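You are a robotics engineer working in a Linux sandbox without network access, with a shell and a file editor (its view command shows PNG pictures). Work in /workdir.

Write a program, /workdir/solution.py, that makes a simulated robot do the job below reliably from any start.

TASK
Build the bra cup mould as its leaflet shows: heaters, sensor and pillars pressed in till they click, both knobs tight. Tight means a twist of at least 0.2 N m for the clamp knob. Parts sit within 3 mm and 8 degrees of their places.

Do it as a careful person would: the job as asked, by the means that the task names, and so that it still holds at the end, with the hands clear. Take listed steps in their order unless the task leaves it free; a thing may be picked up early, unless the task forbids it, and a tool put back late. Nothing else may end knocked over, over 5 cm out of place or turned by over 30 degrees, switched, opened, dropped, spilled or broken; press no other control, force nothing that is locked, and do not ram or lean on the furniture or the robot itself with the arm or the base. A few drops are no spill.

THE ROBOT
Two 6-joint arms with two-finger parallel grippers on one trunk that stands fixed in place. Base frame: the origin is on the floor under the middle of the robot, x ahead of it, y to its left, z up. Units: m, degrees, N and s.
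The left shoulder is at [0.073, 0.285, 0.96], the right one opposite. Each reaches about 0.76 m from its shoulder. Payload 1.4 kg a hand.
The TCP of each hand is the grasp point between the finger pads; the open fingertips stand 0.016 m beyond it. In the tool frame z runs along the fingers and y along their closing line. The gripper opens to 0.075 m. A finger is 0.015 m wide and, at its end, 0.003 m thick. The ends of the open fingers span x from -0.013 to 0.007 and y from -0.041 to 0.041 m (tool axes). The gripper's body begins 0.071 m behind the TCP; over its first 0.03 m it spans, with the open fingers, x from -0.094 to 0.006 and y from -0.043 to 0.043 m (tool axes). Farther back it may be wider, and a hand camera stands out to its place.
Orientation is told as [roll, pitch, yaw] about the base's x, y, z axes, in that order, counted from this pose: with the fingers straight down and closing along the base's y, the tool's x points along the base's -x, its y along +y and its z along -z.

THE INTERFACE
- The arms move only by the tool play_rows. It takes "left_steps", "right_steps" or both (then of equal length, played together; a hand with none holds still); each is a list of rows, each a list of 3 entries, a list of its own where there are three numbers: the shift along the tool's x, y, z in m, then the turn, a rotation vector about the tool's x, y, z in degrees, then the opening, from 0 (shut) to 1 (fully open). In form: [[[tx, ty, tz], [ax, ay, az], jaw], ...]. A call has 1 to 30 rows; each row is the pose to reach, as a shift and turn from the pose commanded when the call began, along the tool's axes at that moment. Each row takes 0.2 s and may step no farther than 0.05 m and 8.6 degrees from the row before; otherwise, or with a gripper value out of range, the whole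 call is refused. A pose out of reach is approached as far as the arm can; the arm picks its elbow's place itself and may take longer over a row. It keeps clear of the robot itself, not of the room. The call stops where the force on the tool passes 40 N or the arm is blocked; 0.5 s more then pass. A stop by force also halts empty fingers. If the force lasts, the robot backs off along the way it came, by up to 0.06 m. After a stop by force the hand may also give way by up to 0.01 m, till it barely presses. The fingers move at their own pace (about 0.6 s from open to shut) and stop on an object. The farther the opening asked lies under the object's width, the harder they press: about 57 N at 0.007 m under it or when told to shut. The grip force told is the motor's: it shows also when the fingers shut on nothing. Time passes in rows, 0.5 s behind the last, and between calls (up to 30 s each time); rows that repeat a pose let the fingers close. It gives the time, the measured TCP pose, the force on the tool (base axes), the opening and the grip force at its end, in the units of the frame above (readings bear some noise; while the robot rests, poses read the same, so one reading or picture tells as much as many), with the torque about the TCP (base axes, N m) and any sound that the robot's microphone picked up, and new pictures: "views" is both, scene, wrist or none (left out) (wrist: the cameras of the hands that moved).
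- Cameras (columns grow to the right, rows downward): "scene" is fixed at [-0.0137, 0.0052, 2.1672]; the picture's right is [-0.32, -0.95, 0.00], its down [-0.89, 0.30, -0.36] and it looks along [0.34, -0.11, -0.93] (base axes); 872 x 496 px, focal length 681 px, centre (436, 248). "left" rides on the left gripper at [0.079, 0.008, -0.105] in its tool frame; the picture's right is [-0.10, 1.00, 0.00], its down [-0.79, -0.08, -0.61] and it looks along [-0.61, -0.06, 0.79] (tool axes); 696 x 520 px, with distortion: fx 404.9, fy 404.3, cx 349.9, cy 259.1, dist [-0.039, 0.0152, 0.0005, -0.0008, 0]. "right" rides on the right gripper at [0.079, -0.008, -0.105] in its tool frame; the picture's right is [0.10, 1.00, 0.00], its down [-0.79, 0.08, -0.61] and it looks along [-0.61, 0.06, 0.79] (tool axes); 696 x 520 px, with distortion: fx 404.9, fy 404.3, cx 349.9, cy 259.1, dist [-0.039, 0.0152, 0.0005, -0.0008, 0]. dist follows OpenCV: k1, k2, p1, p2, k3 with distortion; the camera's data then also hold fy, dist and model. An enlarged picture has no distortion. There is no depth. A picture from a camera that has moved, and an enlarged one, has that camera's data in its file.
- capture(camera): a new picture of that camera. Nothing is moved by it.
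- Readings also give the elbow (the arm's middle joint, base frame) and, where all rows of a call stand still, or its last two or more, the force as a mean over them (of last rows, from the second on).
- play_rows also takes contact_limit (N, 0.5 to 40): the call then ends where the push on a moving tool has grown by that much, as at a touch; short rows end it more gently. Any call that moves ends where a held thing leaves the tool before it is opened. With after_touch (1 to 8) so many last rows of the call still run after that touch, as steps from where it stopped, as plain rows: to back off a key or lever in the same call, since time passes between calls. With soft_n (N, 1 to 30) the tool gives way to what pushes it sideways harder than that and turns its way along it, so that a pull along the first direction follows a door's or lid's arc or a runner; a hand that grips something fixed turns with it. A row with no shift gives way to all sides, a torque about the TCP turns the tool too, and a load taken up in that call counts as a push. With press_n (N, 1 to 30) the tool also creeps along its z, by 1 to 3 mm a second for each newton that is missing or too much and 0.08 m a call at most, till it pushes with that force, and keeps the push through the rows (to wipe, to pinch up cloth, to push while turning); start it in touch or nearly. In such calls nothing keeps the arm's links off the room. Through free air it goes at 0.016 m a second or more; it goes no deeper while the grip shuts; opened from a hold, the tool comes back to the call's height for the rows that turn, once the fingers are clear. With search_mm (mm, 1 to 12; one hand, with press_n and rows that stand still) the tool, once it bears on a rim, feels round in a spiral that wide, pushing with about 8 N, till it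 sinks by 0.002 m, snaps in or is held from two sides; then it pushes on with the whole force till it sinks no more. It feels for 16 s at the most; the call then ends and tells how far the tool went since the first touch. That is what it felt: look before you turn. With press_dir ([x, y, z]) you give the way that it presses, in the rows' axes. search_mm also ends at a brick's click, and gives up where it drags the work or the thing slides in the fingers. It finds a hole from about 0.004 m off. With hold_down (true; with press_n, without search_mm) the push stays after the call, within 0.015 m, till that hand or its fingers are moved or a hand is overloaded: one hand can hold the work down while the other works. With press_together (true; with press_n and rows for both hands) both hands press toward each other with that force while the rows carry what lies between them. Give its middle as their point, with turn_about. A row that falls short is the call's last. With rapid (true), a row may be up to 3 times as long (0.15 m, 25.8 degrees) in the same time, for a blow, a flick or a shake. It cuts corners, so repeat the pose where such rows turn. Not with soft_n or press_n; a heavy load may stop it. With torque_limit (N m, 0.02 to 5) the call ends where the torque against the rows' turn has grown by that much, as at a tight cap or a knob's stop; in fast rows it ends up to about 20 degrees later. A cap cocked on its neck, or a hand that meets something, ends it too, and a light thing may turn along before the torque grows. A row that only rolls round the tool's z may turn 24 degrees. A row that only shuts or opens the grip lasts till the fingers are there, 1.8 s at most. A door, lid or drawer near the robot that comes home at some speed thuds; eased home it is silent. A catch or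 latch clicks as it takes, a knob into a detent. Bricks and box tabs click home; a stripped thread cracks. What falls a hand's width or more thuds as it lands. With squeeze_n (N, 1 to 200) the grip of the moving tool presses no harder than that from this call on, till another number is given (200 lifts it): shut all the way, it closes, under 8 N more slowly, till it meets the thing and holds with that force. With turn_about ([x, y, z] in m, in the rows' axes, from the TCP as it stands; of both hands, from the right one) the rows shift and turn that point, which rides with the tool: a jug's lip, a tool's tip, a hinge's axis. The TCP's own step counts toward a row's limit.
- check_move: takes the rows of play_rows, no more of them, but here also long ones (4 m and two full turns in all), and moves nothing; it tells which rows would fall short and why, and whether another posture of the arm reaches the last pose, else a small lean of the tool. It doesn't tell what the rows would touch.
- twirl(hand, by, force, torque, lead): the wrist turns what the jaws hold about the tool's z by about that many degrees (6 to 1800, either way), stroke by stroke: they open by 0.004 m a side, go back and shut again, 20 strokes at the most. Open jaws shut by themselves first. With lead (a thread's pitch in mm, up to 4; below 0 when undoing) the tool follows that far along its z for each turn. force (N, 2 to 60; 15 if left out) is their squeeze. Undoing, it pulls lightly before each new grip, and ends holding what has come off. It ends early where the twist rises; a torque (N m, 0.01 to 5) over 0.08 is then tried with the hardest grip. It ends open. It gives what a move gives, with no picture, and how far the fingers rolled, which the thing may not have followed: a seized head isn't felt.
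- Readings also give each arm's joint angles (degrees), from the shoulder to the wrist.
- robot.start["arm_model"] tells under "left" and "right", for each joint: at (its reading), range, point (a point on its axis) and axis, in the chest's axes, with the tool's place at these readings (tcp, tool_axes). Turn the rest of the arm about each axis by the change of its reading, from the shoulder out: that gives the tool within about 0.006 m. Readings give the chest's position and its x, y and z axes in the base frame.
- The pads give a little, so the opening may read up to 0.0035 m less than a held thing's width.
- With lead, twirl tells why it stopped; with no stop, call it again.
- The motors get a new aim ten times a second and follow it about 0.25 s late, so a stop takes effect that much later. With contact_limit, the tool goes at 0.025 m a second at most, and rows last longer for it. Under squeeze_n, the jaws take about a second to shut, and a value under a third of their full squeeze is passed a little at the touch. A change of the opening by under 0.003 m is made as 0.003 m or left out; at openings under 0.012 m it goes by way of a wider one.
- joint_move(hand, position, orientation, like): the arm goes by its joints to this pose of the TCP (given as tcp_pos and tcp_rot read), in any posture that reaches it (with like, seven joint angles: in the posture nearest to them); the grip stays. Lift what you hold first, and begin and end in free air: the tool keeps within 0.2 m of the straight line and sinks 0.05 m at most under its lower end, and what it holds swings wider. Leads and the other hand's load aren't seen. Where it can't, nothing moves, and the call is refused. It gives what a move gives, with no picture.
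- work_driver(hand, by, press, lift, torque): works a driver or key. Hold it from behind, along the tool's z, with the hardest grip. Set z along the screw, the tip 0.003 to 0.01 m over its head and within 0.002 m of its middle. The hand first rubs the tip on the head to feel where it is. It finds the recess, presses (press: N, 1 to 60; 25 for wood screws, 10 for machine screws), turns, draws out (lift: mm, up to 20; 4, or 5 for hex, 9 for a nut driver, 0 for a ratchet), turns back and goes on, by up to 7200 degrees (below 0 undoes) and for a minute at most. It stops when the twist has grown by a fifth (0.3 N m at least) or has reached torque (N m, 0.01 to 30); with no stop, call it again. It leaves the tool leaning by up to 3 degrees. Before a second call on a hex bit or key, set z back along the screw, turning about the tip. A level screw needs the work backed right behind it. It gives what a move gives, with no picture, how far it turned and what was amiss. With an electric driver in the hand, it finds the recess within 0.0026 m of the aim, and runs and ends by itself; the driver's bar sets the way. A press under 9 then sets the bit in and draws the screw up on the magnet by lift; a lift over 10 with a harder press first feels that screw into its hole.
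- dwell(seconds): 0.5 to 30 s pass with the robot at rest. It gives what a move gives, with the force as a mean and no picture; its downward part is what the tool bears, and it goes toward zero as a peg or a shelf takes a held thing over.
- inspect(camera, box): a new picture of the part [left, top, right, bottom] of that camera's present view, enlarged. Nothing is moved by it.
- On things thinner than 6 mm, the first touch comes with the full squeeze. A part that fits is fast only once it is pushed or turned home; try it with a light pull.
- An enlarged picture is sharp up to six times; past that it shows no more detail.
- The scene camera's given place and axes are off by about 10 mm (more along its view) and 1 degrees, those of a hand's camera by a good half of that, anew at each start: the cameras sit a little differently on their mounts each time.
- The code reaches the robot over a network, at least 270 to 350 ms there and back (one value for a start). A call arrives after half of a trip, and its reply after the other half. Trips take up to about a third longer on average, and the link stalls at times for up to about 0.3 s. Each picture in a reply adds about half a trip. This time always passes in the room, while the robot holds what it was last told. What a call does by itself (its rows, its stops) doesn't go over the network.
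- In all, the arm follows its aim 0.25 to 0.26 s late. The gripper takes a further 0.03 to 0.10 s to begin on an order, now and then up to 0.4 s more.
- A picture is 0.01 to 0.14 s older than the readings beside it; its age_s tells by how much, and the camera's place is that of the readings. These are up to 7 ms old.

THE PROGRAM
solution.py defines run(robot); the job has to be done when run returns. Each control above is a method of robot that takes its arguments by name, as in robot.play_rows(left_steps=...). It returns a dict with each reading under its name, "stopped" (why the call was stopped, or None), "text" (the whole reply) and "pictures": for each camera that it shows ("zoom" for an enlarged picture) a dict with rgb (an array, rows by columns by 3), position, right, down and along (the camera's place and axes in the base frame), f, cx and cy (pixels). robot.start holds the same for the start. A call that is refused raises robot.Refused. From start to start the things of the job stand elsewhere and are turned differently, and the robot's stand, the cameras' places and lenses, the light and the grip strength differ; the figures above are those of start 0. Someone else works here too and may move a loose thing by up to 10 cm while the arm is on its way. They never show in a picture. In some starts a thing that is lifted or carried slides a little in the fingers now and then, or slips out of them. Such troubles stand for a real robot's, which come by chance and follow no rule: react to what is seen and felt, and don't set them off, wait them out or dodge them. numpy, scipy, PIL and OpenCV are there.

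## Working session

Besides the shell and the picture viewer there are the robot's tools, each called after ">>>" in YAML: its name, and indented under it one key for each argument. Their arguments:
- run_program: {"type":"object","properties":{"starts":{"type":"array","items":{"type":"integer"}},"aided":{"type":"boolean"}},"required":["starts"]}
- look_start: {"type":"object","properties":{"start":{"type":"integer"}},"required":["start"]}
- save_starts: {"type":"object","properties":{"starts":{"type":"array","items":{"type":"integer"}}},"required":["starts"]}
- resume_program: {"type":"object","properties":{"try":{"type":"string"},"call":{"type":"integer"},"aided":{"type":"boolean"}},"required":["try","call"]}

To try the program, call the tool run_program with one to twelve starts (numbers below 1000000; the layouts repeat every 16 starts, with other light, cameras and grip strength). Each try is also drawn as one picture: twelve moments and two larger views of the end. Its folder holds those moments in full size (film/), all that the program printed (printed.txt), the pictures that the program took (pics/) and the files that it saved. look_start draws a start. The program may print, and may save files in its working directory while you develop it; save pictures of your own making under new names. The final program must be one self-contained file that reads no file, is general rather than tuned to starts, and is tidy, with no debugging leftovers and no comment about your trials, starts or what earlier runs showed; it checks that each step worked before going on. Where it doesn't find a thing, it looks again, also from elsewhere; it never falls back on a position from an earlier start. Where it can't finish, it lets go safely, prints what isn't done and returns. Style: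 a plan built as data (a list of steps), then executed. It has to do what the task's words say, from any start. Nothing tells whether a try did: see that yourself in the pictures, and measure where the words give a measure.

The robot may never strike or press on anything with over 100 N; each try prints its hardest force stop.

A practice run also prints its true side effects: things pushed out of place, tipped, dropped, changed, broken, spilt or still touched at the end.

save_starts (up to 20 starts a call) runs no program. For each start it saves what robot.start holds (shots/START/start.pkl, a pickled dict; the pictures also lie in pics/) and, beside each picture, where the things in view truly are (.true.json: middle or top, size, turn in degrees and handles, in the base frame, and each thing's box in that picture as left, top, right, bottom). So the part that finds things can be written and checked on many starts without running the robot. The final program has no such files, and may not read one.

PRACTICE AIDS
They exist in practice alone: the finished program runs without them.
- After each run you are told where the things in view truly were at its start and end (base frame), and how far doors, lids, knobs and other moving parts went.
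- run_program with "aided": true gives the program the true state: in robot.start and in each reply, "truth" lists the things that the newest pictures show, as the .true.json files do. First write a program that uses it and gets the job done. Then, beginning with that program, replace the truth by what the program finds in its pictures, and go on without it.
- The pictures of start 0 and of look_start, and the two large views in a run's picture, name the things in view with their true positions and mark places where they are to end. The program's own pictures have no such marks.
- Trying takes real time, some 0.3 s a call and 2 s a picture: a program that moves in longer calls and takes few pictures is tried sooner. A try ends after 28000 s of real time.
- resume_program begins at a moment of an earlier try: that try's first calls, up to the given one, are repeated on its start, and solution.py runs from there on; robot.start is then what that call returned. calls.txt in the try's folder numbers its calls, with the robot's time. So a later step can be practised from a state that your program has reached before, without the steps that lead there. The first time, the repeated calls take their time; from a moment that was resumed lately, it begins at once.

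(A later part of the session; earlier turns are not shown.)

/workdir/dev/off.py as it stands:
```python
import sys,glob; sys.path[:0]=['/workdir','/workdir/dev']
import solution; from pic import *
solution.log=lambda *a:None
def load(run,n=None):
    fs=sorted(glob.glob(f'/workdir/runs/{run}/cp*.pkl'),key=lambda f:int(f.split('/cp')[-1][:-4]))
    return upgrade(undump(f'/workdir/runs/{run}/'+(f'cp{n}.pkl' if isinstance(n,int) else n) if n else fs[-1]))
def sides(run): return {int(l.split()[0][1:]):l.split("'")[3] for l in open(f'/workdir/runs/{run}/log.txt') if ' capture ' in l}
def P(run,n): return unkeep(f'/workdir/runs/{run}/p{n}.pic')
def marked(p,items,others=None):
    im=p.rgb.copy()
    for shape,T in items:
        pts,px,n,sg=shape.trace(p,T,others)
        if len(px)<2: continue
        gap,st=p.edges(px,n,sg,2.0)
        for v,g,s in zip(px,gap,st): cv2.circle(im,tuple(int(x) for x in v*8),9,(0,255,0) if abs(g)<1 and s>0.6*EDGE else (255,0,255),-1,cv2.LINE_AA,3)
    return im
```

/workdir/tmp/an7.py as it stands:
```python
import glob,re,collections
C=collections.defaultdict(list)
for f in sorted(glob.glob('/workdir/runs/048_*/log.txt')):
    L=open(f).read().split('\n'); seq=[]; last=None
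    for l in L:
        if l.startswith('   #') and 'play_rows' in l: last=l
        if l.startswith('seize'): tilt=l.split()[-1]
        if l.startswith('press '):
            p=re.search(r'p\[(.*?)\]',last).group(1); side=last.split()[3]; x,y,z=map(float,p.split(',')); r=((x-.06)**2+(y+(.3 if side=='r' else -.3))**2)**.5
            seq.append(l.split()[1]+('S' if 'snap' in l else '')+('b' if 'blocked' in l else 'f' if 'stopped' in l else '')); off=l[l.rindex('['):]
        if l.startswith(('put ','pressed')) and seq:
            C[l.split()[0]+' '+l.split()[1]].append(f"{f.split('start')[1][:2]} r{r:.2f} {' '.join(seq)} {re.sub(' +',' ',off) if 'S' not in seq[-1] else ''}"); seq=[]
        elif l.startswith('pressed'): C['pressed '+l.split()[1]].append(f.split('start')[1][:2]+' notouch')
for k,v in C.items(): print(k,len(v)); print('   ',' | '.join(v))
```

>>> run_program:
  starts: [25,30,31,19,22,23,24,26,61,32,34,37]
  aided: true

```text
start 25: the program ran to its end; ended at 2234 s after 861 calls; force stops 0; side effects: none; picture: runs/049_start25/film.png
truly, at the start (base frame, m): die spring middle [0.448, -0.502, 0.763], turned 6.0 degrees; die spring middle [0.424, -0.321, 0.763], turned 25.0 degrees; die spring middle [0.752, -0.446, 0.763], turned 146.0 degrees; die spring middle [0.415, -0.66, 0.763], turned 41.0 degrees; cup die middle [0.405, 0.244, 0.77], turned -40.0 degrees; cup die middle [0.469, 0.091, 0.78], turned -94.0 degrees; clamp frame middle [0.637, 0.13, 0.766], turned -95.0 degrees; guide pillar middle [0.67, -0.374, 0.787], turned -89.0 degrees; guide pillar middle [0.671, -0.424, 0.787], turned -89.0 degrees; guide pillar middle [0.672, -0.474, 0.787], turned -89.0 degrees; guide pillar middle [0.673, -0.524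, 0.787], turned -89.0 degrees; heater cartridge middle [0.449, -0.46, 0.748], turned 72.0 degrees; heater cartridge middle [0.527, -0.561, 0.748], turned -63.0 degrees; heater cartridge middle [0.434, -0.599, 0.748], turned -152.0 degrees; heater cartridge middle [0.721, -0.385, 0.748], turned 158.0 degrees; heat sensor middle [0.515, -0.478, 0.746], turned -20.0 degrees
truly, at the end (base frame, m): die spring middle [0.652, -0.307, 0.785], turned 46.0 degrees; die spring middle [0.527, -0.063, 0.785], turned 69.0 degrees; die spring middle [0.527, -0.307, 0.785], turned 159.0 degrees; die spring middle [0.653, -0.062, 0.785], turned 101.0 degrees; cup die middle [0.589, -0.249, 0.778], turned -105.0 degrees; cup die middle [0.59, -0.121, 0.778], turned -108.0 degrees; clamp frame middle [0.591, -0.184, 0.822], turned -90.0 degrees; guide pillar middle [0.652, -0.307, 0.788], turned -84.0 degrees; guide pillar middle [0.652, -0.063, 0.788], turned -91.0 degrees; guide pillar middle [0.528, -0.063, 0.788], turned -71.0 degrees; guide pillar middle [0.528, -0.307, 0.788], turned -30.0 degrees; heater cartridge middle [0.524, -0.121, 0.764], turned -17.0 degrees; heater cartridge middle [0.524, -0.249, 0.764], turned -144.0 degrees; heat sensor middle [0.56, -0.185, 0.764], turned 165.0 degrees; clamp knob middle [0.528, -0.185, 0.821], turned 162.0 degrees; clamp knob middle [0.652, -0.185, 0.821], turned 38.0 degrees
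END 861 cpu 173 MB 291

start 30: the program ran to its end; ended at 2927 s after 1170 calls; force stops 0; side effects: none; picture: runs/049_start30/film.png
truly, at the start (base frame, m): die spring middle [0.432, -0.051, 0.763], turned 165.0 degrees; die spring middle [0.761, -0.318, 0.763], turned 148.0 degrees; die spring middle [0.412, -0.474, 0.763], turned -124.0 degrees; die spring middle [0.417, -0.285, 0.763], turned 143.0 degrees; cup die middle [0.489, 0.411, 0.77], turned -179.0 degrees; cup die middle [0.395, 0.148, 0.771], turned 39.0 degrees; clamp frame middle [0.65, 0.275, 0.766], turned -90.0 degrees; guide pillar middle [0.68, -0.235, 0.787], turned -90.0 degrees; guide pillar middle [0.68, -0.285, 0.787], turned -90.0 degrees; guide pillar middle [0.68, -0.335, 0.787], turned -90.0 degrees; guide pillar middle [0.68, -0.385, 0.787], turned -90.0 degrees; heater cartridge middle [0.402, -0.139, 0.748], turned 69.0 degrees; heater cartridge middle [0.512, -0.556, 0.748], turned 178.0 degrees; heater cartridge middle [0.46, -0.194, 0.748], turned 175.0 degrees; clamp knob middle [0.473, 0.029, 0.747], turned -167.0 degrees; clamp knob middle [0.469, -0.418, 0.747], turned -115.0 degrees
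truly, at the end (base frame, m): die spring middle [0.625, 0.1, 0.785], turned 168.0 degrees; die spring middle [0.649, -0.143, 0.785], turned -162.0 degrees; die spring middle [0.501, 0.088, 0.785], turned -145.0 degrees; die spring middle [0.525, -0.154, 0.785], turned 157.0 degrees; cup die middle [0.581, -0.091, 0.778], turned 60.0 degrees; cup die middle [0.568, 0.037, 0.778], turned -169.0 degrees; clamp frame middle [0.575, -0.028, 0.822], turned -84.0 degrees; guide pillar middle [0.649, -0.143, 0.788], turned -70.0 degrees; guide pillar middle [0.525, -0.155, 0.788], turned 2.0 degrees; guide pillar middle [0.624, 0.1, 0.788], turned -62.0 degrees; guide pillar middle [0.501, 0.088, 0.788], turned -26.0 degrees; heater cartridge middle [0.515, -0.098, 0.764], turned -173.0 degrees; heater cartridge middle [0.503, 0.03, 0.764], turned -26.0 degrees; heat sensor middle [0.545, -0.031, 0.764], turned 93.0 degrees; clamp knob middle [0.513, -0.034, 0.821], turned 75.0 degrees; clamp knob middle [0.636, -0.021, 0.821], turned 177.0 degrees
fit heater 1 of 4: the heater is not home
fit heater 3 of 4: the heater is not where it was
fit frame 1 of 1: the plate is not where it was
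fit frame 1 of 1: the plate is not where it was
fit knob 1 of 2: the fingers have lost the knob
fit knob 2 of 2: the fingers have lost the knob
fit knob 2 of 2: the fingers have lost the knob
fit knob 2 of 2: the fingers have lost the knob
fit knob 2 of 2: the fingers have lost the knob
fit knob 2 of 2: the fingers have lost the knob
fit knob 2 of 2: the fingers have lost the knob
END 1170 cpu 235 MB 310

start 31: the program ran to its end; ended at 2102 s after 821 calls; force stops 0; side effects: none; picture: runs/049_start31/film.png
truly, at the start (base frame, m): die spring middle [0.671, -0.299, 0.763], turned -81.0 degrees; die spring middle [0.288, 0.031, 0.763], turned 11.0 degrees; die spring middle [0.253, -0.095, 0.763], turned 34.0 degrees; die spring middle [0.607, -0.3, 0.763], turned 176.0 degrees; cup die middle [0.247, 0.439, 0.77], turned -141.0 degrees; cup die middle [0.237, 0.125, 0.769], turned -80.0 degrees; clamp frame middle [0.519, 0.364, 0.766], turned -1.0 degrees; guide pillar middle [0.53, -0.185, 0.787], turned -90.0 degrees; guide pillar middle [0.53, -0.235, 0.787], turned -90.0 degrees; guide pillar middle [0.53, -0.285, 0.787], turned -90.0 degrees; guide pillar middle [0.53, -0.335, 0.787], turned -90.0 degrees; heater cartridge middle [0.557, -0.068, 0.748], turned -153.0 degrees; heater cartridge middle [0.365, -0.474, 0.748], turned 31.0 degrees; heater cartridge middle [0.368, -0.319, 0.748], turned -109.0 degrees; heater cartridge middle [0.615, -0.446, 0.748], turned 166.0 degrees; heat sensor middle [0.508, -0.144, 0.746], turned -133.0 degrees
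truly, at the end (base frame, m): die spring middle [0.373, -0.108, 0.785], turned 2.0 degrees; die spring middle [0.501, 0.135, 0.785], turned 90.0 degrees; die spring middle [0.378, 0.138, 0.785], turned 42.0 degrees; die spring middle [0.497, -0.109, 0.785], turned 163.0 degrees; cup die middle [0.436, -0.05, 0.778], turned 90.0 degrees; cup die middle [0.438, 0.077, 0.778], turned -50.0 degrees; clamp frame middle [0.438, 0.013, 0.822], turned -91.0 degrees; guide pillar middle [0.501, 0.135, 0.788], turned 13.0 degrees; guide pillar middle [0.374, -0.107, 0.788], turned -46.0 degrees; guide pillar middle [0.497, -0.109, 0.788], turned -76.0 degrees; guide pillar middle [0.377, 0.137, 0.788], turned -44.0 degrees; heater cartridge middle [0.37, -0.049, 0.764], turned -100.0 degrees; heater cartridge middle [0.373, 0.079, 0.765], turned 39.0 degrees; clamp knob middle [0.375, 0.015, 0.821], turned -77.0 degrees; clamp knob middle [0.499, 0.013, 0.821], turned -80.0 degrees; die block middle [0.272, 0.279, 0.752], turned -89.0 degrees
fetch the parts that lie out of the way: the hand does not get to the sensor
fit sensor 1 of 1: the sensor is not where it was
END 821 cpu 178 MB 369

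start 19: the program ran to its end; ended at 2260 s after 908 calls; force stops 1, the hardest at 40 N; side effects: none; picture: runs/049_start19/film.png
truly, at the start (base frame, m): die spring middle [0.426, -0.501, 0.763], turned 33.0 degrees; die spring middle [0.356, -0.33, 0.763], turned 55.0 degrees; die spring middle [0.696, -0.52, 0.763], turned -4.0 degrees; die spring middle [0.383, -0.251, 0.763], turned 96.0 degrees; cup die middle [0.327, 0.232, 0.78], turned -92.0 degrees; cup die middle [0.323, 0.092, 0.78], turned -92.0 degrees; clamp frame middle [0.591, 0.331, 0.766], turned -21.0 degrees; guide pillar middle [0.58, -0.285, 0.787], turned -90.0 degrees; guide pillar middle [0.58, -0.335, 0.787], turned -90.0 degrees; guide pillar middle [0.58, -0.385, 0.787], turned -90.0 degrees; guide pillar middle [0.58, -0.435, 0.787], turned -90.0 degrees; heater cartridge middle [0.443, -0.435, 0.748], turned -171.0 degrees; heater cartridge middle [0.373, -0.077, 0.748], turned 149.0 degrees; heater cartridge middle [0.733, -0.447, 0.748], turned 133.0 degrees; heater cartridge middle [0.675, -0.323, 0.748], turned 5.0 degrees; heat sensor middle [0.325, -0.458, 0.746], turned 55.0 degrees
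truly, at the end (base frame, m): die spring middle [0.551, 0.037, 0.785], turned 138.0 degrees; die spring middle [0.428, 0.037, 0.785], turned 150.0 degrees; die spring middle [0.427, -0.207, 0.785], turned 92.0 degrees; die spring middle [0.551, -0.207, 0.785], turned 129.0 degrees; cup die middle [0.49, -0.021, 0.778], turned -72.0 degrees; cup die middle [0.49, -0.149, 0.778], turned -117.0 degrees; clamp frame middle [0.489, -0.084, 0.822], turned -90.0 degrees; guide pillar middle [0.552, 0.037, 0.788], turned -1.0 degrees; guide pillar middle [0.428, 0.037, 0.788], turned -46.0 degrees; guide pillar middle [0.552, -0.207, 0.788], turned -90.0 degrees; guide pillar middle [0.428, -0.207, 0.788], turned 105.0 degrees; heater cartridge middle [0.424, -0.021, 0.764], turned 120.0 degrees; heater cartridge middle [0.424, -0.149, 0.764], turned 146.0 degrees; clamp knob middle [0.552, -0.085, 0.821], turned 36.0 degrees; clamp knob middle [0.428, -0.085, 0.821], turned -9.0 degrees; die block middle [0.326, 0.163, 0.752], turned -92.0 degrees
fetch the parts that lie out of the way: the fingers missed the heater
fit sensor 1 of 1: the sensor is not where it was
fit knob 1 of 2: the knob does not find its seat
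fit knob 1 of 2: the fingers have lost the knob
END 908 cpu 181 MB 350

start 22: the program ran to its end; ended at 2620 s after 1024 calls; force stops 0; side effects: none; picture: runs/049_start22/film.png
truly, at the start (base frame, m): die spring middle [0.336, -0.289, 0.763], turned 168.0 degrees; die spring middle [0.269, -0.31, 0.763], turned -16.0 degrees; die spring middle [0.282, 0.018, 0.763], turned 12.0 degrees; die spring middle [0.483, -0.552, 0.763], turned 78.0 degrees; cup die middle [0.324, 0.423, 0.77], turned 8.0 degrees; cup die middle [0.324, 0.188, 0.78], turned -83.0 degrees; clamp frame middle [0.566, 0.376, 0.766], turned -17.0 degrees; guide pillar middle [0.495, -0.238, 0.787], turned -97.0 degrees; guide pillar middle [0.489, -0.288, 0.787], turned -97.0 degrees; guide pillar middle [0.482, -0.337, 0.787], turned -97.0 degrees; guide pillar middle [0.476, -0.387, 0.787], turned -97.0 degrees; heater cartridge middle [0.241, -0.254, 0.748], turned 41.0 degrees; heater cartridge middle [0.648, -0.284, 0.748], turned 3.0 degrees; heater cartridge middle [0.283, -0.047, 0.748], turned -167.0 degrees; heater cartridge middle [0.315, -0.108, 0.748], turned 149.0 degrees; heat sensor middle [0.588, -0.283, 0.746], turned -47.0 degrees
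truly, at the end (base frame, m): die spring middle [0.377, -0.157, 0.785], turned -99.0 degrees; die spring middle [0.378, 0.087, 0.785], turned -105.0 degrees; die spring middle [0.502, 0.088, 0.785], turned 90.0 degrees; die spring middle [0.502, -0.158, 0.785], turned 89.0 degrees; cup die middle [0.44, -0.099, 0.778], turned 21.0 degrees; cup die middle [0.44, 0.029, 0.778], turned -68.0 degrees; clamp frame middle [0.441, -0.035, 0.822], turned -90.0 degrees; guide pillar middle [0.378, 0.087, 0.788], turned -91.0 degrees; guide pillar middle [0.378, -0.157, 0.788], turned 99.0 degrees; guide pillar middle [0.502, -0.157, 0.788], turned 120.0 degrees; guide pillar middle [0.502, 0.087, 0.788], turned -106.0 degrees; heater cartridge middle [0.374, 0.029, 0.764], turned 123.0 degrees; heater cartridge middle [0.374, -0.099, 0.764], turned 57.0 degrees; clamp knob middle [0.502, -0.035, 0.821], turned 29.0 degrees; clamp knob middle [0.378, -0.035, 0.821], turned -133.0 degrees; die block middle [0.316, 0.253, 0.752], turned -82.0 degrees
fit die 2 of 2: the left arm was stopped: stopped in row 5 (left hand): the held thing left the tool; the commanded pose is now the measured one
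fit spring 2 of 4: the spring does not stay still in the hand
fit knob 1 of 2: the knob is not where it was
fit knob 2 of 2: the knob does not find its seat
fit knob 2 of 2: the knob is not home
END 1024 cpu 220 MB 341

start 23: the program ran to its end; ended at 2042 s after 766 calls; force stops 0; side effects: none; picture: runs/049_start23/film.png
truly, at the start (base frame, m): die spring middle [0.313, 0.048, 0.763], turned 141.0 degrees; die spring middle [0.405, -0.295, 0.763], turned 14.0 degrees; die spring middle [0.284, -0.163, 0.763], turned -179.0 degrees; die spring middle [0.645, -0.401, 0.763], turned -31.0 degrees; cup die middle [0.3, 0.312, 0.78], turned -91.0 degrees; cup die middle [0.298, 0.172, 0.78], turned -91.0 degrees; clamp frame middle [0.508, 0.321, 0.766], turned -3.0 degrees; guide pillar middle [0.53, -0.285, 0.787], turned -90.0 degrees; guide pillar middle [0.53, -0.335, 0.787], turned -90.0 degrees; guide pillar middle [0.53, -0.385, 0.787], turned -90.0 degrees; guide pillar middle [0.53, -0.435, 0.787], turned -90.0 degrees; heater cartridge middle [0.239, -0.182, 0.748], turned -175.0 degrees; heater cartridge middle [0.315, -0.239, 0.748], turned -28.0 degrees; heater cartridge middle [0.551, -0.144, 0.748], turned -16.0 degrees; heater cartridge middle [0.32, -0.394, 0.748], turned 114.0 degrees; heat sensor middle [0.599, -0.486, 0.746], turned -145.0 degrees
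truly, at the end (base frame, m): die spring middle [0.502, 0.038, 0.785], turned -1.0 degrees; die spring middle [0.502, -0.208, 0.785], turned -10.0 degrees; die spring middle [0.377, 0.037, 0.785], turned -125.0 degrees; die spring middle [0.377, -0.207, 0.785], turned 39.0 degrees; cup die middle [0.44, -0.021, 0.778], turned -88.0 degrees; cup die middle [0.44, -0.15, 0.778], turned -98.0 degrees; clamp frame middle [0.44, -0.085, 0.822], turned -90.0 degrees; guide pillar middle [0.502, 0.037, 0.788], turned -43.0 degrees; guide pillar middle [0.378, 0.037, 0.788], turned -44.0 degrees; guide pillar middle [0.502, -0.207, 0.788], turned 90.0 degrees; guide pillar middle [0.378, -0.207, 0.788], turned 105.0 degrees; heater cartridge middle [0.506, -0.149, 0.764], turned -178.0 degrees; heater cartridge middle [0.374, -0.149, 0.764], turned 131.0 degrees; heater cartridge middle [0.374, -0.021, 0.764], turned 99.0 degrees; clamp knob middle [0.502, -0.085, 0.821], turned 17.0 degrees; clamp knob middle [0.378, -0.085, 0.821], turned -120.0 degrees
END 766 cpu 165 MB 294

start 24: the program ran to its end; ended at 2167 s after 842 calls; force stops 0; side effects: none; picture: runs/049_start24/film.png
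truly, at the start (base frame, m): die spring middle [0.658, -0.437, 0.763], turned -73.0 degrees; die spring middle [0.329, 0.086, 0.763], turned 64.0 degrees; die spring middle [0.345, -0.052, 0.763], turned -165.0 degrees; die spring middle [0.378, -0.414, 0.763], turned 5.0 degrees; cup die middle [0.295, 0.561, 0.77], turned -159.0 degrees; cup die middle [0.334, 0.222, 0.77], turned 6.0 degrees; clamp frame middle [0.533, 0.364, 0.766], turned -90.0 degrees; guide pillar middle [0.58, -0.135, 0.787], turned -90.0 degrees; guide pillar middle [0.58, -0.185, 0.787], turned -90.0 degrees; guide pillar middle [0.58, -0.235, 0.787], turned -90.0 degrees; guide pillar middle [0.58, -0.285, 0.787], turned -90.0 degrees; heater cartridge middle [0.697, -0.195, 0.748], turned -139.0 degrees; heater cartridge middle [0.62, -0.139, 0.748], turned -8.0 degrees; heater cartridge middle [0.365, -0.352, 0.748], turned 175.0 degrees; heater cartridge middle [0.43, -0.124, 0.748], turned -159.0 degrees; heat sensor middle [0.417, -0.182, 0.746], turned -110.0 degrees
truly, at the end (base frame, m): die spring middle [0.427, -0.058, 0.785], turned 29.0 degrees; die spring middle [0.551, 0.188, 0.785], turned 159.0 degrees; die spring middle [0.428, 0.188, 0.785], turned 157.0 degrees; die spring middle [0.552, -0.058, 0.785], turned 30.0 degrees; cup die middle [0.49, 0.129, 0.778], turned 85.0 degrees; cup die middle [0.49, 0.001, 0.778], turned 28.0 degrees; clamp frame middle [0.49, 0.065, 0.822], turned -90.0 degrees; guide pillar middle [0.428, 0.187, 0.788], turned -90.0 degrees; guide pillar middle [0.552, 0.187, 0.788], turned 176.0 degrees; guide pillar middle [0.428, -0.057, 0.788], turned -73.0 degrees; guide pillar middle [0.552, -0.057, 0.788], turned -72.0 degrees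; heater cartridge middle [0.424, 0.001, 0.764], turned 130.0 degrees; heater cartridge middle [0.424, 0.129, 0.764], turned -15.0 degrees; clamp knob middle [0.552, 0.065, 0.821], turned 92.0 degrees; clamp knob middle [0.428, 0.065, 0.821], turned -67.0 degrees; die block middle [0.35, 0.393, 0.752], turned -84.0 degrees
fit heater 4 of 4: the heater is not where it was
fit knob 2 of 2: the left arm was stopped: out of reach
END 842 cpu 195 MB 328

start 26: the program ran to its end; ended at 2138 s after 802 calls; force stops 0; side effects: none; picture: runs/049_start26/film.png
truly, at the start (base frame, m): die spring middle [0.641, -0.46, 0.763], turned 113.0 degrees; die spring middle [0.272, -0.397, 0.763], turned 110.0 degrees; die spring middle [0.279, -0.195, 0.763], turned 133.0 degrees; die spring middle [0.316, -0.355, 0.763], turned 108.0 degrees; cup die middle [0.323, 0.36, 0.77], turned 60.0 degrees; cup die middle [0.266, -0.027, 0.768], turned -106.0 degrees; clamp frame middle [0.486, 0.26, 0.766], turned -86.0 degrees; guide pillar middle [0.499, -0.272, 0.787], turned -83.0 degrees; guide pillar middle [0.505, -0.322, 0.787], turned -83.0 degrees; guide pillar middle [0.511, -0.372, 0.787], turned -83.0 degrees; guide pillar middle [0.516, -0.421, 0.787], turned -83.0 degrees; heater cartridge middle [0.404, -0.386, 0.748], turned -175.0 degrees; heater cartridge middle [0.364, -0.285, 0.748], turned -48.0 degrees; heater cartridge middle [0.249, -0.13, 0.748], turned -156.0 degrees; heater cartridge middle [0.606, -0.381, 0.748], turned 12.0 degrees; heat sensor middle [0.584, -0.552, 0.746], turned 101.0 degrees
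truly, at the end (base frame, m): die spring middle [0.377, -0.208, 0.785], turned -163.0 degrees; die spring middle [0.501, -0.207, 0.785], turned -159.0 degrees; die spring middle [0.378, 0.037, 0.785], turned -72.0 degrees; cup die middle [0.44, -0.148, 0.778], turned -39.0 degrees; cup die middle [0.44, -0.021, 0.778], turned -97.0 degrees; clamp frame middle [0.439, -0.084, 0.822], turned -90.0 degrees; guide pillar middle [0.502, 0.037, 0.788], turned 16.0 degrees; guide pillar middle [0.378, -0.207, 0.788], turned 105.0 degrees; guide pillar middle [0.502, -0.207, 0.788], turned -14.0 degrees; guide pillar middle [0.378, 0.037, 0.788], turned 16.0 degrees; heater cartridge middle [0.374, -0.021, 0.764], turned -16.0 degrees; heater cartridge middle [0.374, -0.149, 0.764], turned 124.0 degrees; clamp knob middle [0.378, -0.085, 0.821], turned 15.0 degrees; clamp knob middle [0.502, -0.085, 0.821], turned 57.0 degrees; die block middle [0.318, 0.209, 0.752], turned -92.0 degrees; mould bolster middle [0.44, -0.085, 0.784], turned -90.0 degrees
fit heater 4 of 4: the heater is not where it was
END 802 cpu 184 MB 382

start 61: the program ran to its end; ended at 1985 s after 784 calls; force stops 0; side effects: none; picture: runs/049_start61/film.png
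truly, at the start (base frame, m): die spring middle [0.342, -0.397, 0.763], turned -179.0 degrees; die spring middle [0.613, -0.398, 0.763], turned 108.0 degrees; die spring middle [0.263, -0.427, 0.763], turned -54.0 degrees; die spring middle [0.378, -0.316, 0.763], turned 125.0 degrees; cup die middle [0.254, 0.343, 0.771], turned 87.0 degrees; cup die middle [0.267, 0.024, 0.768], turned -114.0 degrees; clamp frame middle [0.474, 0.259, 0.766], turned -94.0 degrees; guide pillar middle [0.524, -0.282, 0.787], turned -90.0 degrees; guide pillar middle [0.524, -0.332, 0.787], turned -90.0 degrees; guide pillar middle [0.524, -0.382, 0.787], turned -90.0 degrees; guide pillar middle [0.525, -0.432, 0.787], turned -90.0 degrees; heater cartridge middle [0.343, -0.444, 0.748], turned -104.0 degrees; heater cartridge middle [0.309, -0.107, 0.748], turned -39.0 degrees; heater cartridge middle [0.51, -0.56, 0.748], turned 134.0 degrees; heater cartridge middle [0.324, -0.243, 0.748], turned 158.0 degrees; heat sensor middle [0.676, -0.402, 0.746], turned -30.0 degrees
truly, at the end (base frame, m): die spring middle [0.378, 0.037, 0.785], turned -85.0 degrees; die spring middle [0.502, 0.037, 0.785], turned 162.0 degrees; die spring middle [0.377, -0.206, 0.785], turned 52.0 degrees; die spring middle [0.502, -0.208, 0.785], turned 141.0 degrees; cup die middle [0.44, -0.149, 0.778], turned -100.0 degrees; cup die middle [0.44, -0.021, 0.778], turned -138.0 degrees; clamp frame middle [0.441, -0.085, 0.822], turned -90.0 degrees; guide pillar middle [0.502, 0.037, 0.788], turned 81.0 degrees; guide pillar middle [0.378, 0.037, 0.788], turned 135.0 degrees; guide pillar middle [0.502, -0.207, 0.788], turned -59.0 degrees; guide pillar middle [0.378, -0.207, 0.788], turned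 136.0 degrees; heater cartridge middle [0.374, -0.149, 0.764], turned -152.0 degrees; heater cartridge middle [0.374, -0.021, 0.764], turned 135.0 degrees; clamp knob middle [0.378, -0.085, 0.821], turned -180.0 degrees; clamp knob middle [0.502, -0.085, 0.821], turned 91.0 degrees; die block middle [0.321, 0.26, 0.752], turned -90.0 degrees
END 784 cpu 158 MB 297

start 32: the program did not end by itself; ended at 4738 s after 1549 calls; force stops 0; side effects: none; picture: runs/049_start32/film.png
truly, at the start (base frame, m): die spring middle [0.323, -0.084, 0.763], turned 53.0 degrees; die spring middle [0.608, -0.129, 0.763], turned -62.0 degrees; die spring middle [0.396, -0.47, 0.763], turned -11.0 degrees; die spring middle [0.476, -0.676, 0.763], turned 38.0 degrees; cup die middle [0.377, 0.274, 0.769], turned -96.0 degrees; cup die middle [0.336, 0.057, 0.77], turned -179.0 degrees; clamp frame middle [0.55, 0.125, 0.766], turned -90.0 degrees; guide pillar middle [0.573, -0.387, 0.787], turned -100.0 degrees; guide pillar middle [0.565, -0.436, 0.787], turned -100.0 degrees; guide pillar middle [0.557, -0.486, 0.787], turned -100.0 degrees; guide pillar middle [0.548, -0.535, 0.787], turned -100.0 degrees; heater cartridge middle [0.3, -0.511, 0.748], turned -29.0 degrees; heater cartridge middle [0.377, -0.376, 0.748], turned 174.0 degrees; heater cartridge middle [0.748, -0.465, 0.748], turned -130.0 degrees; heater cartridge middle [0.678, -0.613, 0.748], turned 131.0 degrees; heat sensor middle [0.703, -0.492, 0.746], turned 175.0 degrees
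truly, at the end (base frame, m): die spring middle [0.323, -0.084, 0.763], turned 53.0 degrees; die spring middle [0.608, -0.129, 0.763], turned -62.0 degrees; die spring middle [0.378, -0.468, 0.763], turned -25.0 degrees; die spring middle [0.476, -0.676, 0.763], turned 38.0 degrees; cup die middle [0.377, 0.274, 0.769], turned -96.0 degrees; cup die middle [0.336, 0.057, 0.77], turned -179.0 degrees; clamp frame middle [0.55, 0.125, 0.766], turned -90.0 degrees; guide pillar middle [0.552, -0.063, 0.788], turned 74.0 degrees; guide pillar middle [0.552, -0.307, 0.788], turned -90.0 degrees; guide pillar middle [0.489, -0.467, 0.788], turned -103.0 degrees; guide pillar middle [0.428, -0.063, 0.788], turned -61.0 degrees; heater cartridge middle [0.424, -0.121, 0.764], turned -84.0 degrees; heater cartridge middle [0.556, -0.249, 0.764], turned 167.0 degrees; heater cartridge middle [0.556, -0.121, 0.764], turned 45.0 degrees; heater cartridge middle [0.424, -0.249, 0.764], turned 147.0 degrees; heat sensor middle [0.46, -0.185, 0.764], turned -56.0 degrees
fit heater 3 of 4: the heater is not where it was
fit pillar 4 of 4: the pillar is not where it was
fit pillar 4 of 4: no pillar is in sight
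fit pillar 4 of 4: no pillar is in sight
fit pillar 4 of 4: no pillar is in sight
fit pillar 4 of 4: no grasp takes a pillar to its place
fit pillar 4 of 4: no grasp takes a pillar to its place
fit pillar 4 of 4: no pillar is in sight
WATCHDOG

start 34: the program ran to its end; ended at 1954 s after 756 calls; force stops 0; side effects: none; picture: runs/049_start34/film.png
truly, at the start (base frame, m): die spring middle [0.556, -0.452, 0.763], turned 170.0 degrees; die spring middle [0.416, -0.186, 0.763], turned 143.0 degrees; die spring middle [0.435, -0.392, 0.763], turned -4.0 degrees; die spring middle [0.496, -0.411, 0.763], turned 24.0 degrees; cup die middle [0.434, 0.317, 0.77], turned 150.0 degrees; cup die middle [0.413, -0.014, 0.768], turned 91.0 degrees; clamp frame middle [0.732, 0.228, 0.766], turned 2.0 degrees; guide pillar middle [0.702, -0.353, 0.787], turned -91.0 degrees; guide pillar middle [0.701, -0.403, 0.787], turned -91.0 degrees; guide pillar middle [0.701, -0.453, 0.787], turned -91.0 degrees; guide pillar middle [0.7, -0.503, 0.787], turned -91.0 degrees; heater cartridge middle [0.412, -0.136, 0.748], turned 101.0 degrees; heater cartridge middle [0.469, -0.227, 0.748], turned 70.0 degrees; heater cartridge middle [0.492, -0.348, 0.748], turned -63.0 degrees; heater cartridge middle [0.468, -0.611, 0.748], turned 152.0 degrees; heat sensor middle [0.468, -0.501, 0.746], turned -51.0 degrees
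truly, at the end (base frame, m): die spring middle [0.524, -0.257, 0.785], turned -161.0 degrees; die spring middle [0.652, -0.014, 0.785], turned 142.0 degrees; die spring middle [0.527, -0.013, 0.785], turned 64.0 degrees; cup die middle [0.587, -0.199, 0.778], turned 140.0 degrees; cup die middle [0.589, -0.072, 0.778], turned 94.0 degrees; clamp frame middle [0.589, -0.136, 0.822], turned -91.0 degrees; guide pillar middle [0.651, -0.014, 0.788], turned -61.0 degrees; guide pillar middle [0.649, -0.258, 0.788], turned -62.0 degrees; guide pillar middle [0.528, -0.013, 0.788], turned -31.0 degrees; guide pillar middle [0.525, -0.257, 0.788], turned -47.0 degrees; heater cartridge middle [0.523, -0.071, 0.764], turned 120.0 degrees; heater cartridge middle [0.522, -0.199, 0.764], turned -180.0 degrees; heat sensor middle [0.558, -0.135, 0.764], turned 90.0 degrees; clamp knob middle [0.65, -0.136, 0.821], turned 48.0 degrees; clamp knob middle [0.526, -0.135, 0.821], turned -51.0 degrees
fit knob 1 of 2: the right arm does not reach
fit knob 1 of 2: the right arm does not reach
END 756 cpu 164 MB 264

start 37: the program ran to its end; ended at 2077 s after 790 calls; force stops 0; side effects: none; picture: runs/049_start37/film.png
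truly, at the start (base frame, m): die spring middle [0.351, -0.407, 0.763], turned 136.0 degrees; die spring middle [0.598, -0.678, 0.763], turned 114.0 degrees; die spring middle [0.369, -0.175, 0.763], turned 51.0 degrees; die spring middle [0.371, -0.499, 0.763], turned -9.0 degrees; cup die middle [0.311, 0.242, 0.77], turned 72.0 degrees; cup die middle [0.3, 0.021, 0.771], turned -23.0 degrees; clamp frame middle [0.572, 0.223, 0.765], turned 83.0 degrees; guide pillar middle [0.542, -0.405, 0.787], turned -89.0 degrees; guide pillar middle [0.542, -0.455, 0.787], turned -89.0 degrees; guide pillar middle [0.542, -0.505, 0.787], turned -89.0 degrees; guide pillar middle [0.543, -0.555, 0.787], turned -89.0 degrees; heater cartridge middle [0.409, -0.531, 0.748], turned 5.0 degrees; heater cartridge middle [0.342, -0.455, 0.748], turned 108.0 degrees; heater cartridge middle [0.333, -0.254, 0.748], turned -146.0 degrees; heater cartridge middle [0.304, -0.322, 0.748], turned -135.0 degrees; heat sensor middle [0.38, -0.64, 0.746], turned 4.0 degrees
truly, at the end (base frame, m): die spring middle [0.552, -0.307, 0.785], turned -155.0 degrees; die spring middle [0.428, -0.307, 0.785], turned -159.0 degrees; die spring middle [0.427, -0.063, 0.785], turned 57.0 degrees; die spring middle [0.552, -0.063, 0.785], turned 12.0 degrees; cup die middle [0.49, -0.249, 0.778], turned -14.0 degrees; cup die middle [0.49, -0.121, 0.778], turned -115.0 degrees; clamp frame middle [0.49, -0.185, 0.822], turned 90.0 degrees; guide pillar middle [0.552, -0.063, 0.788], turned -44.0 degrees; guide pillar middle [0.552, -0.307, 0.788], turned -30.0 degrees; guide pillar middle [0.428, -0.063, 0.788], turned -31.0 degrees; guide pillar middle [0.428, -0.307, 0.788], turned -34.0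 degrees; heater cartridge middle [0.424, -0.121, 0.764], turned 75.0 degrees; heater cartridge middle [0.424, -0.249, 0.764], turned 161.0 degrees; clamp knob middle [0.552, -0.185, 0.821], turned 148.0 degrees; clamp knob middle [0.428, -0.185, 0.821], turned -131.0 degrees; die block middle [0.376, 0.101, 0.752], turned -96.0 degrees
fit frame 1 of 1: the left arm finds no free way
fit frame 1 of 1: the left arm finds no free way
END 790 cpu 180 MB 275
```

```bash
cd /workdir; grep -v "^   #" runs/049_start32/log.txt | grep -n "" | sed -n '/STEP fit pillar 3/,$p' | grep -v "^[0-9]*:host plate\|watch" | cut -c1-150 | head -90
```

```text
239:STEP fit pillar 3 of 4 421 cpu 148 wall 2197 MB 279 352
240:plan pillar 2.8 4 0r3:0.2 1r3:0.1
241:plan pillar 2.8 2 0r3:0.2 1r3:0.1
242:host rack 0.56 317 [-2.7  2.   2.2  0.2 -0.3  0.2]
243:recheck pillar 0.68 0.7 104 nan [ 1.2 -1.3 -1.2 -0.3  0.2 -0. ]
244:host rack 0.59 305 [-0.2 -1.1 -0.3 -0.1 -0.  -0.1]
245:recheck pillar 0.77 0.79 100 nan [ 0.8 -0.2 -1.2  0.1  0.1 -0. ]
246:seize pillar right miss [-0.5  0.3 -0.6 -0.  -0.  -0.1] tilt 15
249:held pillar 0.76 152 [ 1.5 -0.2 -1.1 -0.1  0.3  0. ] aside 1 endon 0
250:peck 0 [ -3.   -0.1 -11.1] drift [0. 0. 0.]
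251:peck 0 [ -1.1  -1.2 -15.1] drift [0. 0. 0.]
252:lowered 0.5
253:press 20 snap None [-1.3  1.8 -1.7]
254:put pillar height -1.1 heard snap
255:CHECKPOINT 440
256:STEP fit pillar 4 of 4 440 cpu 150 wall 2275 MB 279 352
257:plan pillar 2.7 2 0r2:0.2 1r2:0.0
258:host rack 0.62 216 [ 2.9 -1.4 -1.9 -0.8 -0.2 -0.2]
259:recheck pillar 0.29 0.29 33 nan [-0.2 -0.1 -0.   0.  -0.   0. ]
260:TROUBLE 443 fit pillar 4 of 4 : the pillar is not where it was @ fit_part>move>carry>approach
262:host rack 0.7 197 [-0.6  1.7 -0.4  0.   0.2 -0. ]
263:host rack 0.57 214 [ 0.5  0.1  1.3  0.2 -0.4 -0.2]
264:recheck pillar 0.81 0.81 37 nan [-0.  -0.1  0.3  0.  -0.   0. ]
265:sift pillar 0.86 False [ 520. -458.  788.]
267:host rack 0.7 173 [-0.5 -0.9 -1.3  0.2 -0.1  0.2]
269:host rack 0.74 190 [ 1.4  1.3  0.  -0.2  0.3 -0.2]
270:host rack 0.63 214 [-2.2  1.2 -0.9  0.2 -0.1  0.3]
271:recheck pillar 0.7 0.7 33 nan [-0.1 -0.1  0.5  0.  -0.   0. ]
272:sift pillar 1.04 False [ 519. -456.  786.]
274:host rack 0.58 120 [-0.3 -1.7 -0.   0.  -0.  -0.1]
275:recheck pillar 0.54 0.52 111 nan [ 6.3  4.3 -0.8  0.  -0.2 -2.7]
276:sift pillar 1.1 False [ 358. -863.  746.]
277:recheck pillar 0.48 0.48 112 nan [-67.7  17.3   0.1   0.   -0.  -97.4]
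278:sift pillar 0.94 False [ 512. -541.  767.]
280:host rack 0.0 0 [0. 0. 0. 0. 0. 0.]
281:recheck pillar 0.38 0.36 117 nan [-3.9  3.7  0.2  0.   0.   0.2]
282:sift pillar 1.07 False [576.   1. 767.]
284:host rack 0.97 61 [ 0.8 -0.8  0.1  0.   0.  -0. ]
285:recheck pillar 0.3 0.3 119 nan [ 1.5  0.3  0.1  0.  -0.  -0.3]
286:sift pillar 0.75 False [ 473. -518.  767.]
288:host rack 0.0 0 [0. 0. 0. 0. 0. 0.]
290:host rack 0.0 0 [0. 0. 0. 0. 0. 0.]
292:host rack 0.68 45 [ 2.3  1.9 -0.2 -0.   0.  -0.3]
294:host rack 1.0 17 [-2.5  0.4  0.   0.  -0.   0.3]
295:recheck pillar 0.2 0.22 109 nan [25.  62.3 -0.  -0.  -0.  64.5]
296:sift pillar 2.14 False [ 625. -444.  746.]
297:recheck pillar 0.43 0.43 84 nan [ 56.4   2.    0.1  -0.   -0.  -90.6]
298:sift pillar 1.0 False [ 496. -507.  767.]
300:host rack 0.08 35 [-0.1 -0.  -0.   0.  -0.  -0. ]
301:recheck pillar 0.01 0.01 110 nan [ 4.1  2.8  0.   0.  -0.  -0.8]
302:sift pillar 1.56 False [ 618. -561.  746.]
304:host rack 0.0 0 [0. 0. 0. 0. 0. 0.]
305:recheck pillar 0.43 0.43 89 nan [ 0.7  1.  -0.   0.   0.   0.9]
306:sift pillar 0.71 False [ 405. -570.  746.]
308:host rack 0.0 0 [0. 0. 0. 0. 0. 0.]
309:recheck pillar 0.47 0.47 70 nan [ -23.9 -106.8    0.1   -0.    -0.   179.6]
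310:sift pillar 1.23 False [458. 224. 767.]
311:recheck pillar 0.43 0.49 46 nan [-3.3 -3.7  0.  -0.   0.  -1. ]
312:sift pillar 0.8 False [516. 273. 746.]
314:host rack 0.0 0 [0. 0. 0. 0. 0. 0.]
315:recheck pillar 0.28 0.28 99 nan [-2.7 27.8  0.2 -0.  -0.   0.2]
316:sift pillar 1.54 False [453. 118. 767.]
317:recheck pillar 0.27 0.27 114 nan [ 0.2 -2.2 -0.1 -0.  -0.  -0.3]
318:sift pillar 1.49 False [451. 226. 767.]
319:recheck pillar 0.23 0.23 70 nan [ 1.3  2.7  0.  -0.   0.   0.8]
320:sift pillar 1.21 False [451. 225. 746.]
322:host rack 0.0 0 [0. 0. 0. 0. 0. 0.]
324:host rack 0.0 0 [0. 0. 0. 0. 0. 0.]
326:host rack 0.0 0 [0. 0. 0. 0. 0. 0.]
327:recheck pillar 0.36 0.38 88 nan [ 79.2 -58.    0.1  -0.    0.   90.2]
328:sift pillar 1.04 False [ 522. -127.  767.]
330:host rack 0.25 4 [ 0.1  0.5 -0.  -0.   0.   0. ]
331:recheck pillar 0.03 0.05 116 nan [ 0.1  0.2  0.  -0.  -0.  -0.1]
332:sift pillar 1.41 False [ 759. -441.  746.]
333:recheck pillar 0.31 0.31 119 nan [-2.7 25.9  0.  -0.  -0.   0.8]
334:sift pillar 0.9 False [ 850. -543.  746.]
335:recheck pillar 0.39 0.4 103 nan [-14.8  23.1   0.   -0.1   0.   -3.9]
336:sift pillar 0.89 False [ 865. -550.  746.]
338:host rack 0.0 4 [-0.1  0.  -0.   0.  -0.  -0. ]
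339:recheck pillar 0.44 0.42 113 nan [-2.7  2.3 -0.1 -0.   0.  -0.2]
340:sift pillar 1.24 False [ 384. -533.  746.]
342:host rack 0.0 0 [0. 0. 0. 0. 0. 0.]
343:recheck pillar 0.29 0.29 89 nan [-2.9  2.3 -0.8 -0.  -0.  -0.1]
344:sift pillar 1.11 False [ 851. -614.  746.]
345:recheck pillar 0.36 0.39 73 nan [26.4 32.2 -0.1 -0.  -0.   0.2]
346:sift pillar 1.08 False [ 866. -617.  746.]
348:host rack 0.0 0 [0. 0. 0. 0. 0. 0.]
350:host rack 0.0 11 [ 0.  0.  0.  0. -0. -0.]
351:recheck pillar 0.88 0.8 7 nan [  48.5    8.7   -0.1    0.1   -0.  -167.5]
352:sift pillar 2.38 False [ 716. -392.  746.]
```

```bash
cd /workdir; sed -i 's/048_/049_/' tmp/an7.py; python3 tmp/an7.py; grep -h "^TROUBLE" runs/049_*/log.txt | cut -c1-170 | grep -v "pillar 4"
```

```text
put heater 49
    19 r0.56 20 26 31Sb  | 19 r0.51 20 26 31Sf  | 19 r0.49 20 26S  | 19 r0.39 20S  | 22 r0.52 20S  | 22 r0.49 20S  | 22 r0.45 20 26S  | 22 r0.37 20 26S  | 23 r0.54 20 26S  | 23 r0.47 20 26S  | 23 r0.41 20 26S  | 23 r0.35 20 26S  | 24 r0.52 20 26S  | 24 r0.57 20S  | 24 r0.40 20 26S  | 24 r0.47 20S  | 25 r0.62 20 26Sb  | 25 r0.59 20 26Sb  | 25 r0.49 20S  | 25 r0.47 20 26S  | 26 r0.53 20 26S  | 26 r0.47 20S  | 26 r0.45 20S  | 26 r0.34 20S  | 30 r0.62 20 26b 31b [-22.4 7.9 -18.3] | 30 r0.62 20 26 31Sb  | 30 r0.62 20 26Sb  | 30 r0.52 20S  | 30 r0.50 20S  | 31 r0.49 20 26S  | 31 r0.50 20 26 31Sb  | 31 r0.37 20S  | 31 r0.39 20 26S  | 32 r0.53 20 26S  | 32 r0.50 20S  | 32 r0.40 20 26 31Sb  | 32 r0.36 20 26S  | 34 r0.64 20S  | 34 r0.59 20 26b 31Sb  | 34 r0.51 20 26S  | 34 r0.47 20S  | 37 r0.52 20 26S  | 37 r0.49 20 26 31S  | 37 r0.40 20 26S  | 37 r0.36 20 26 31S  | 61 r0.53 20 26S  | 61 r0.46 20 26S  | 61 r0.41 20S  | 61 r0.34 20S 
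put sensor 11
    19 r0.45 20 26S  | 22 r0.44 20S  | 23 r0.41 20 26S  | 24 r0.46 20S  | 25 r0.51 20S  | 26 r0.40 20S  | 30 r0.55 20S  | 31 r0.47 20 26S  | 32 r0.41 20S  | 34 r0.51 20S  | 61 r0.40 20 26S 
put pillar 33
    19 r0.60 20 26S  | 22 r0.59 20S  | 22 r0.50 20S  | 23 r0.33 20S  | 24 r0.50 20S  | 24 r0.55 20 26S  | 24 r0.44 20S  | 25 r0.63 20S  | 25 r0.59 20 26Sb  | 25 r0.53 20S  | 25 r0.47 20S  | 26 r0.56 20 26S  | 26 r0.45 20 26S  | 26 r0.33 20 26S  | 30 r0.59 20 26S  | 30 r0.61 20 26Sb  | 30 r0.58 20 26Sb  | 30 r0.49 20S  | 31 r0.63 20 26b 31Sb  | 31 r0.55 20S  | 31 r0.37 20 26 31S  | 32 r0.54 20 26S  | 32 r0.49 20 26S  | 32 r0.44 20S  | 34 r0.66 20 26Sb  | 34 r0.59 20 26Sb  | 34 r0.55 20 26S  | 37 r0.55 20S  | 37 r0.44 20S  | 37 r0.37 20 26 31S  | 61 r0.56 20 26 31Sb  | 61 r0.47 20S  | 61 r0.33 20 26S 
pressed heater 1
    30 r0.65 22 30b [ 4.3 -3.5 -18.1]
TROUBLE 128 fetch the parts that lie out of the way : the fingers missed the heater @ fetch_strays>move_aside>move>carry>seize
TROUBLE 353 fit sensor 1 of 1 : the sensor is not where it was @ fit_part>move>carry>approach
TROUBLE 683 fit knob 1 of 2 : the knob does not find its seat @ fit_part>move>carry>put>insert
TROUBLE 805 fit knob 1 of 2 : the fingers have lost the knob @ fit_part>tighten
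TROUBLE 506 fit die 2 of 2 : the left arm was stopped: stopped in row 5 (left hand): the held thing left the tool; the commanded pose is now the measured one @ fit_part>m
TROUBLE 580 fit spring 2 of 4 : the spring does not stay still in the hand @ fit_part>move>carry>put>bring
TROUBLE 697 fit knob 1 of 2 : the knob is not where it was @ fit_part>move>carry>approach
TROUBLE 850 fit knob 2 of 2 : the knob does not find its seat @ fit_part>move>carry>put>insert
TROUBLE 1001 fit knob 2 of 2 : the knob is not home @ fit_part
TROUBLE 321 fit heater 4 of 4 : the heater is not where it was @ fit_part>move>carry>approach
TROUBLE 820 fit knob 2 of 2 : the left arm was stopped: out of reach @ fit_part>tighten>follow>send
TROUBLE 264 fit heater 4 of 4 : the heater is not where it was @ fit_part>move>carry>approach
TROUBLE 219 fit heater 1 of 4 : the heater is not home @ fit_part
TROUBLE 316 fit heater 3 of 4 : the heater is not where it was @ fit_part>move>carry>approach
TROUBLE 793 fit frame 1 of 1 : the plate is not where it was @ fit_part>move>carry>put>bring>take_aim
TROUBLE 829 fit frame 1 of 1 : the plate is not where it was @ fit_part>move>carry>put>insert>bring>take_aim
TROUBLE 1006 fit knob 1 of 2 : the fingers have lost the knob @ fit_part>tighten
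TROUBLE 1054 fit knob 2 of 2 : the fingers have lost the knob @ fit_part>tighten
TROUBLE 1065 fit knob 2 of 2 : the fingers have lost the knob @ fit_part>tighten
TROUBLE 1077 fit knob 2 of 2 : the fingers have lost the knob @ fit_part>tighten
TROUBLE 1089 fit knob 2 of 2 : the fingers have lost the knob @ fit_part>tighten
TROUBLE 1110 fit knob 2 of 2 : the fingers have lost the knob @ fit_part>tighten
TROUBLE 1122 fit knob 2 of 2 : the fingers have lost the knob @ fit_part>tighten
TROUBLE 119 fetch the parts that lie out of the way : the hand does not get to the sensor @ fetch_strays>move_aside>move>carry>seize
TROUBLE 309 fit sensor 1 of 1 : the sensor is not where it was @ fit_part>move>carry>approach
TROUBLE 261 fit heater 3 of 4 : the heater is not where it was @ fit_part>move>carry>approach
TROUBLE 596 fit knob 1 of 2 : the right arm does not reach @ fit_part>tighten>reach
TROUBLE 620 fit knob 1 of 2 : the right arm does not reach @ fit_part>tighten>reach
TROUBLE 551 fit frame 1 of 1 : the left arm finds no free way @ fit_part>move>carry>put>bring>travel>steer
TROUBLE 568 fit frame 1 of 1 : the left arm finds no free way @ fit_part>move>carry>put>bring>travel>steer
```

```bash
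cd /workdir; grep -n "capture" runs/049_start32/log.txt | awk '{print $2}' | tr '\n' ' ' | cut -c1-1400 | sed 's/.*#430/#430/'; cat dev/v.py; grep -v "^   #" runs/049_start32/log.txt | sed -n '352,$p' | grep "True\|TROUBLE" | cut -c1-120; grep -v "^   #" runs/049_start32/log.txt | sed -n '352,$p' | grep -B1 "sift pillar.*True"
```

```text
#7 #9 #11 #14 #16 #18 #21 #23 #25 #27 #29 #33 #36 #38 #41 #44 #46 #48 #50 #52 #54 #58 #60 #62 #64 #66 #69 #71 #73 #75 #77 #79 #82 #85 #88 #90 #92 #94 #97 #99 #101 #103 #108 #110 #112 #114 #116 #119 #121 #123 #125 #127 #129 #131 #133 #145 #147 #150 #153 #155 #171 #173 #190 #192 #200 #215 #218 #226 #236 #238 #247 #259 #261 #265 #267 #269 #271 #280 #295 #298 #305 #312 #314 #321 #334 #336 #338 #351 #353 #362 #374 #376 #386 #398 #400 #409 #423 #425 #431 #443 #447 #449 #451 #453 #455 #457 #459 #461 #463 #465 #467 #469 #471 #473 #475 #477 #479 #481 #483 #485 #487 #489 #492 #494 #496 #498 #500 #502 #504 #506 #510 #512 #514 #516 #518 #520 #522 #524 #526 #528 #530 #532 #534 #536 #538 #543 #545 #547 #549 #554 #557 #559 #561 #563 #565 #567 #569 #571 #573 #575 #577 #579 #581 #583 #585 #587 #589 #591 #593 #595 #597 #599 #601 #603 #605 #607 #610 #613 #618 #623 #625 #627 #629 #631 #635 #638 #643 #647 #649 #654 #656 #658 #660 #662 #665 #667 #669 #671 #673 #675 #677 #679 #681 #683 #685 #687 #690 #695 #697 #701 #703 #705 #707 #710 #712 #717 #719 #721 #723 #726 #731 #735 #737 #739 #742 #744 #746 #748 #751 #753 #757 #759 #761 #763 #765 #767 #770 #772 #774 #776 #778 #783 #786 #788 #793 #795 #797 #799 #801 #803 #805 #807 #809 #811 #813 #815 #817 #819 #821 #823 #825 #827 #829 #831 #833 #835 #838 #841 #844 #846 #848 #850 #852 #854 #856 #858 #860 #862 #864 #866 #870 #872 #874 #876 #878 #880 #882 #885 #8
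import sys; sys.path[:0]=['/workdir/dev']
from off import *
run=sys.argv[1]
sheet([(n,P(run,int(n)).rgb) for n in sys.argv[3:]],3,scale=float(sys.argv[2]))
TROUBLE 753 fit pillar 4 of 4 : no pillar is in sight @ fit_part>candidates
TROUBLE 866 fit pillar 4 of 4 : no pillar is in sight @ fit_part>candidates
TROUBLE 1008 fit pillar 4 of 4 : no pillar is in sight @ fit_part>candidates
sift pillar 0.98 True [ 846. -403.  746.]
TROUBLE 1136 fit pillar 4 of 4 : no grasp takes a pillar to its place @ fit_part>move>make_room
sift pillar 1.25 True [ 846. -404.  746.]
TROUBLE 1181 fit pillar 4 of 4 : no grasp takes a pillar to its place @ fit_part>move>make_room
TROUBLE 1480 fit pillar 4 of 4 : no pillar is in sight @ fit_part>candidates
recheck pillar 0.86 0.86 64 nan [-2.3 -3.5 -0.5 -0.  -0.   2.5]
sift pillar 0.98 True [ 846. -403.  746.]
--
recheck pillar 0.91 0.91 65 nan [-15.4  -8.5  -0.2   0.    0.    0.6]
sift pillar 1.25 True [ 846. -404.  746.]
```

```bash
cd /workdir; python3 dev/v.py 049_start32 0.6 443 447 449 451 453 455
```

```text
(no output)
```

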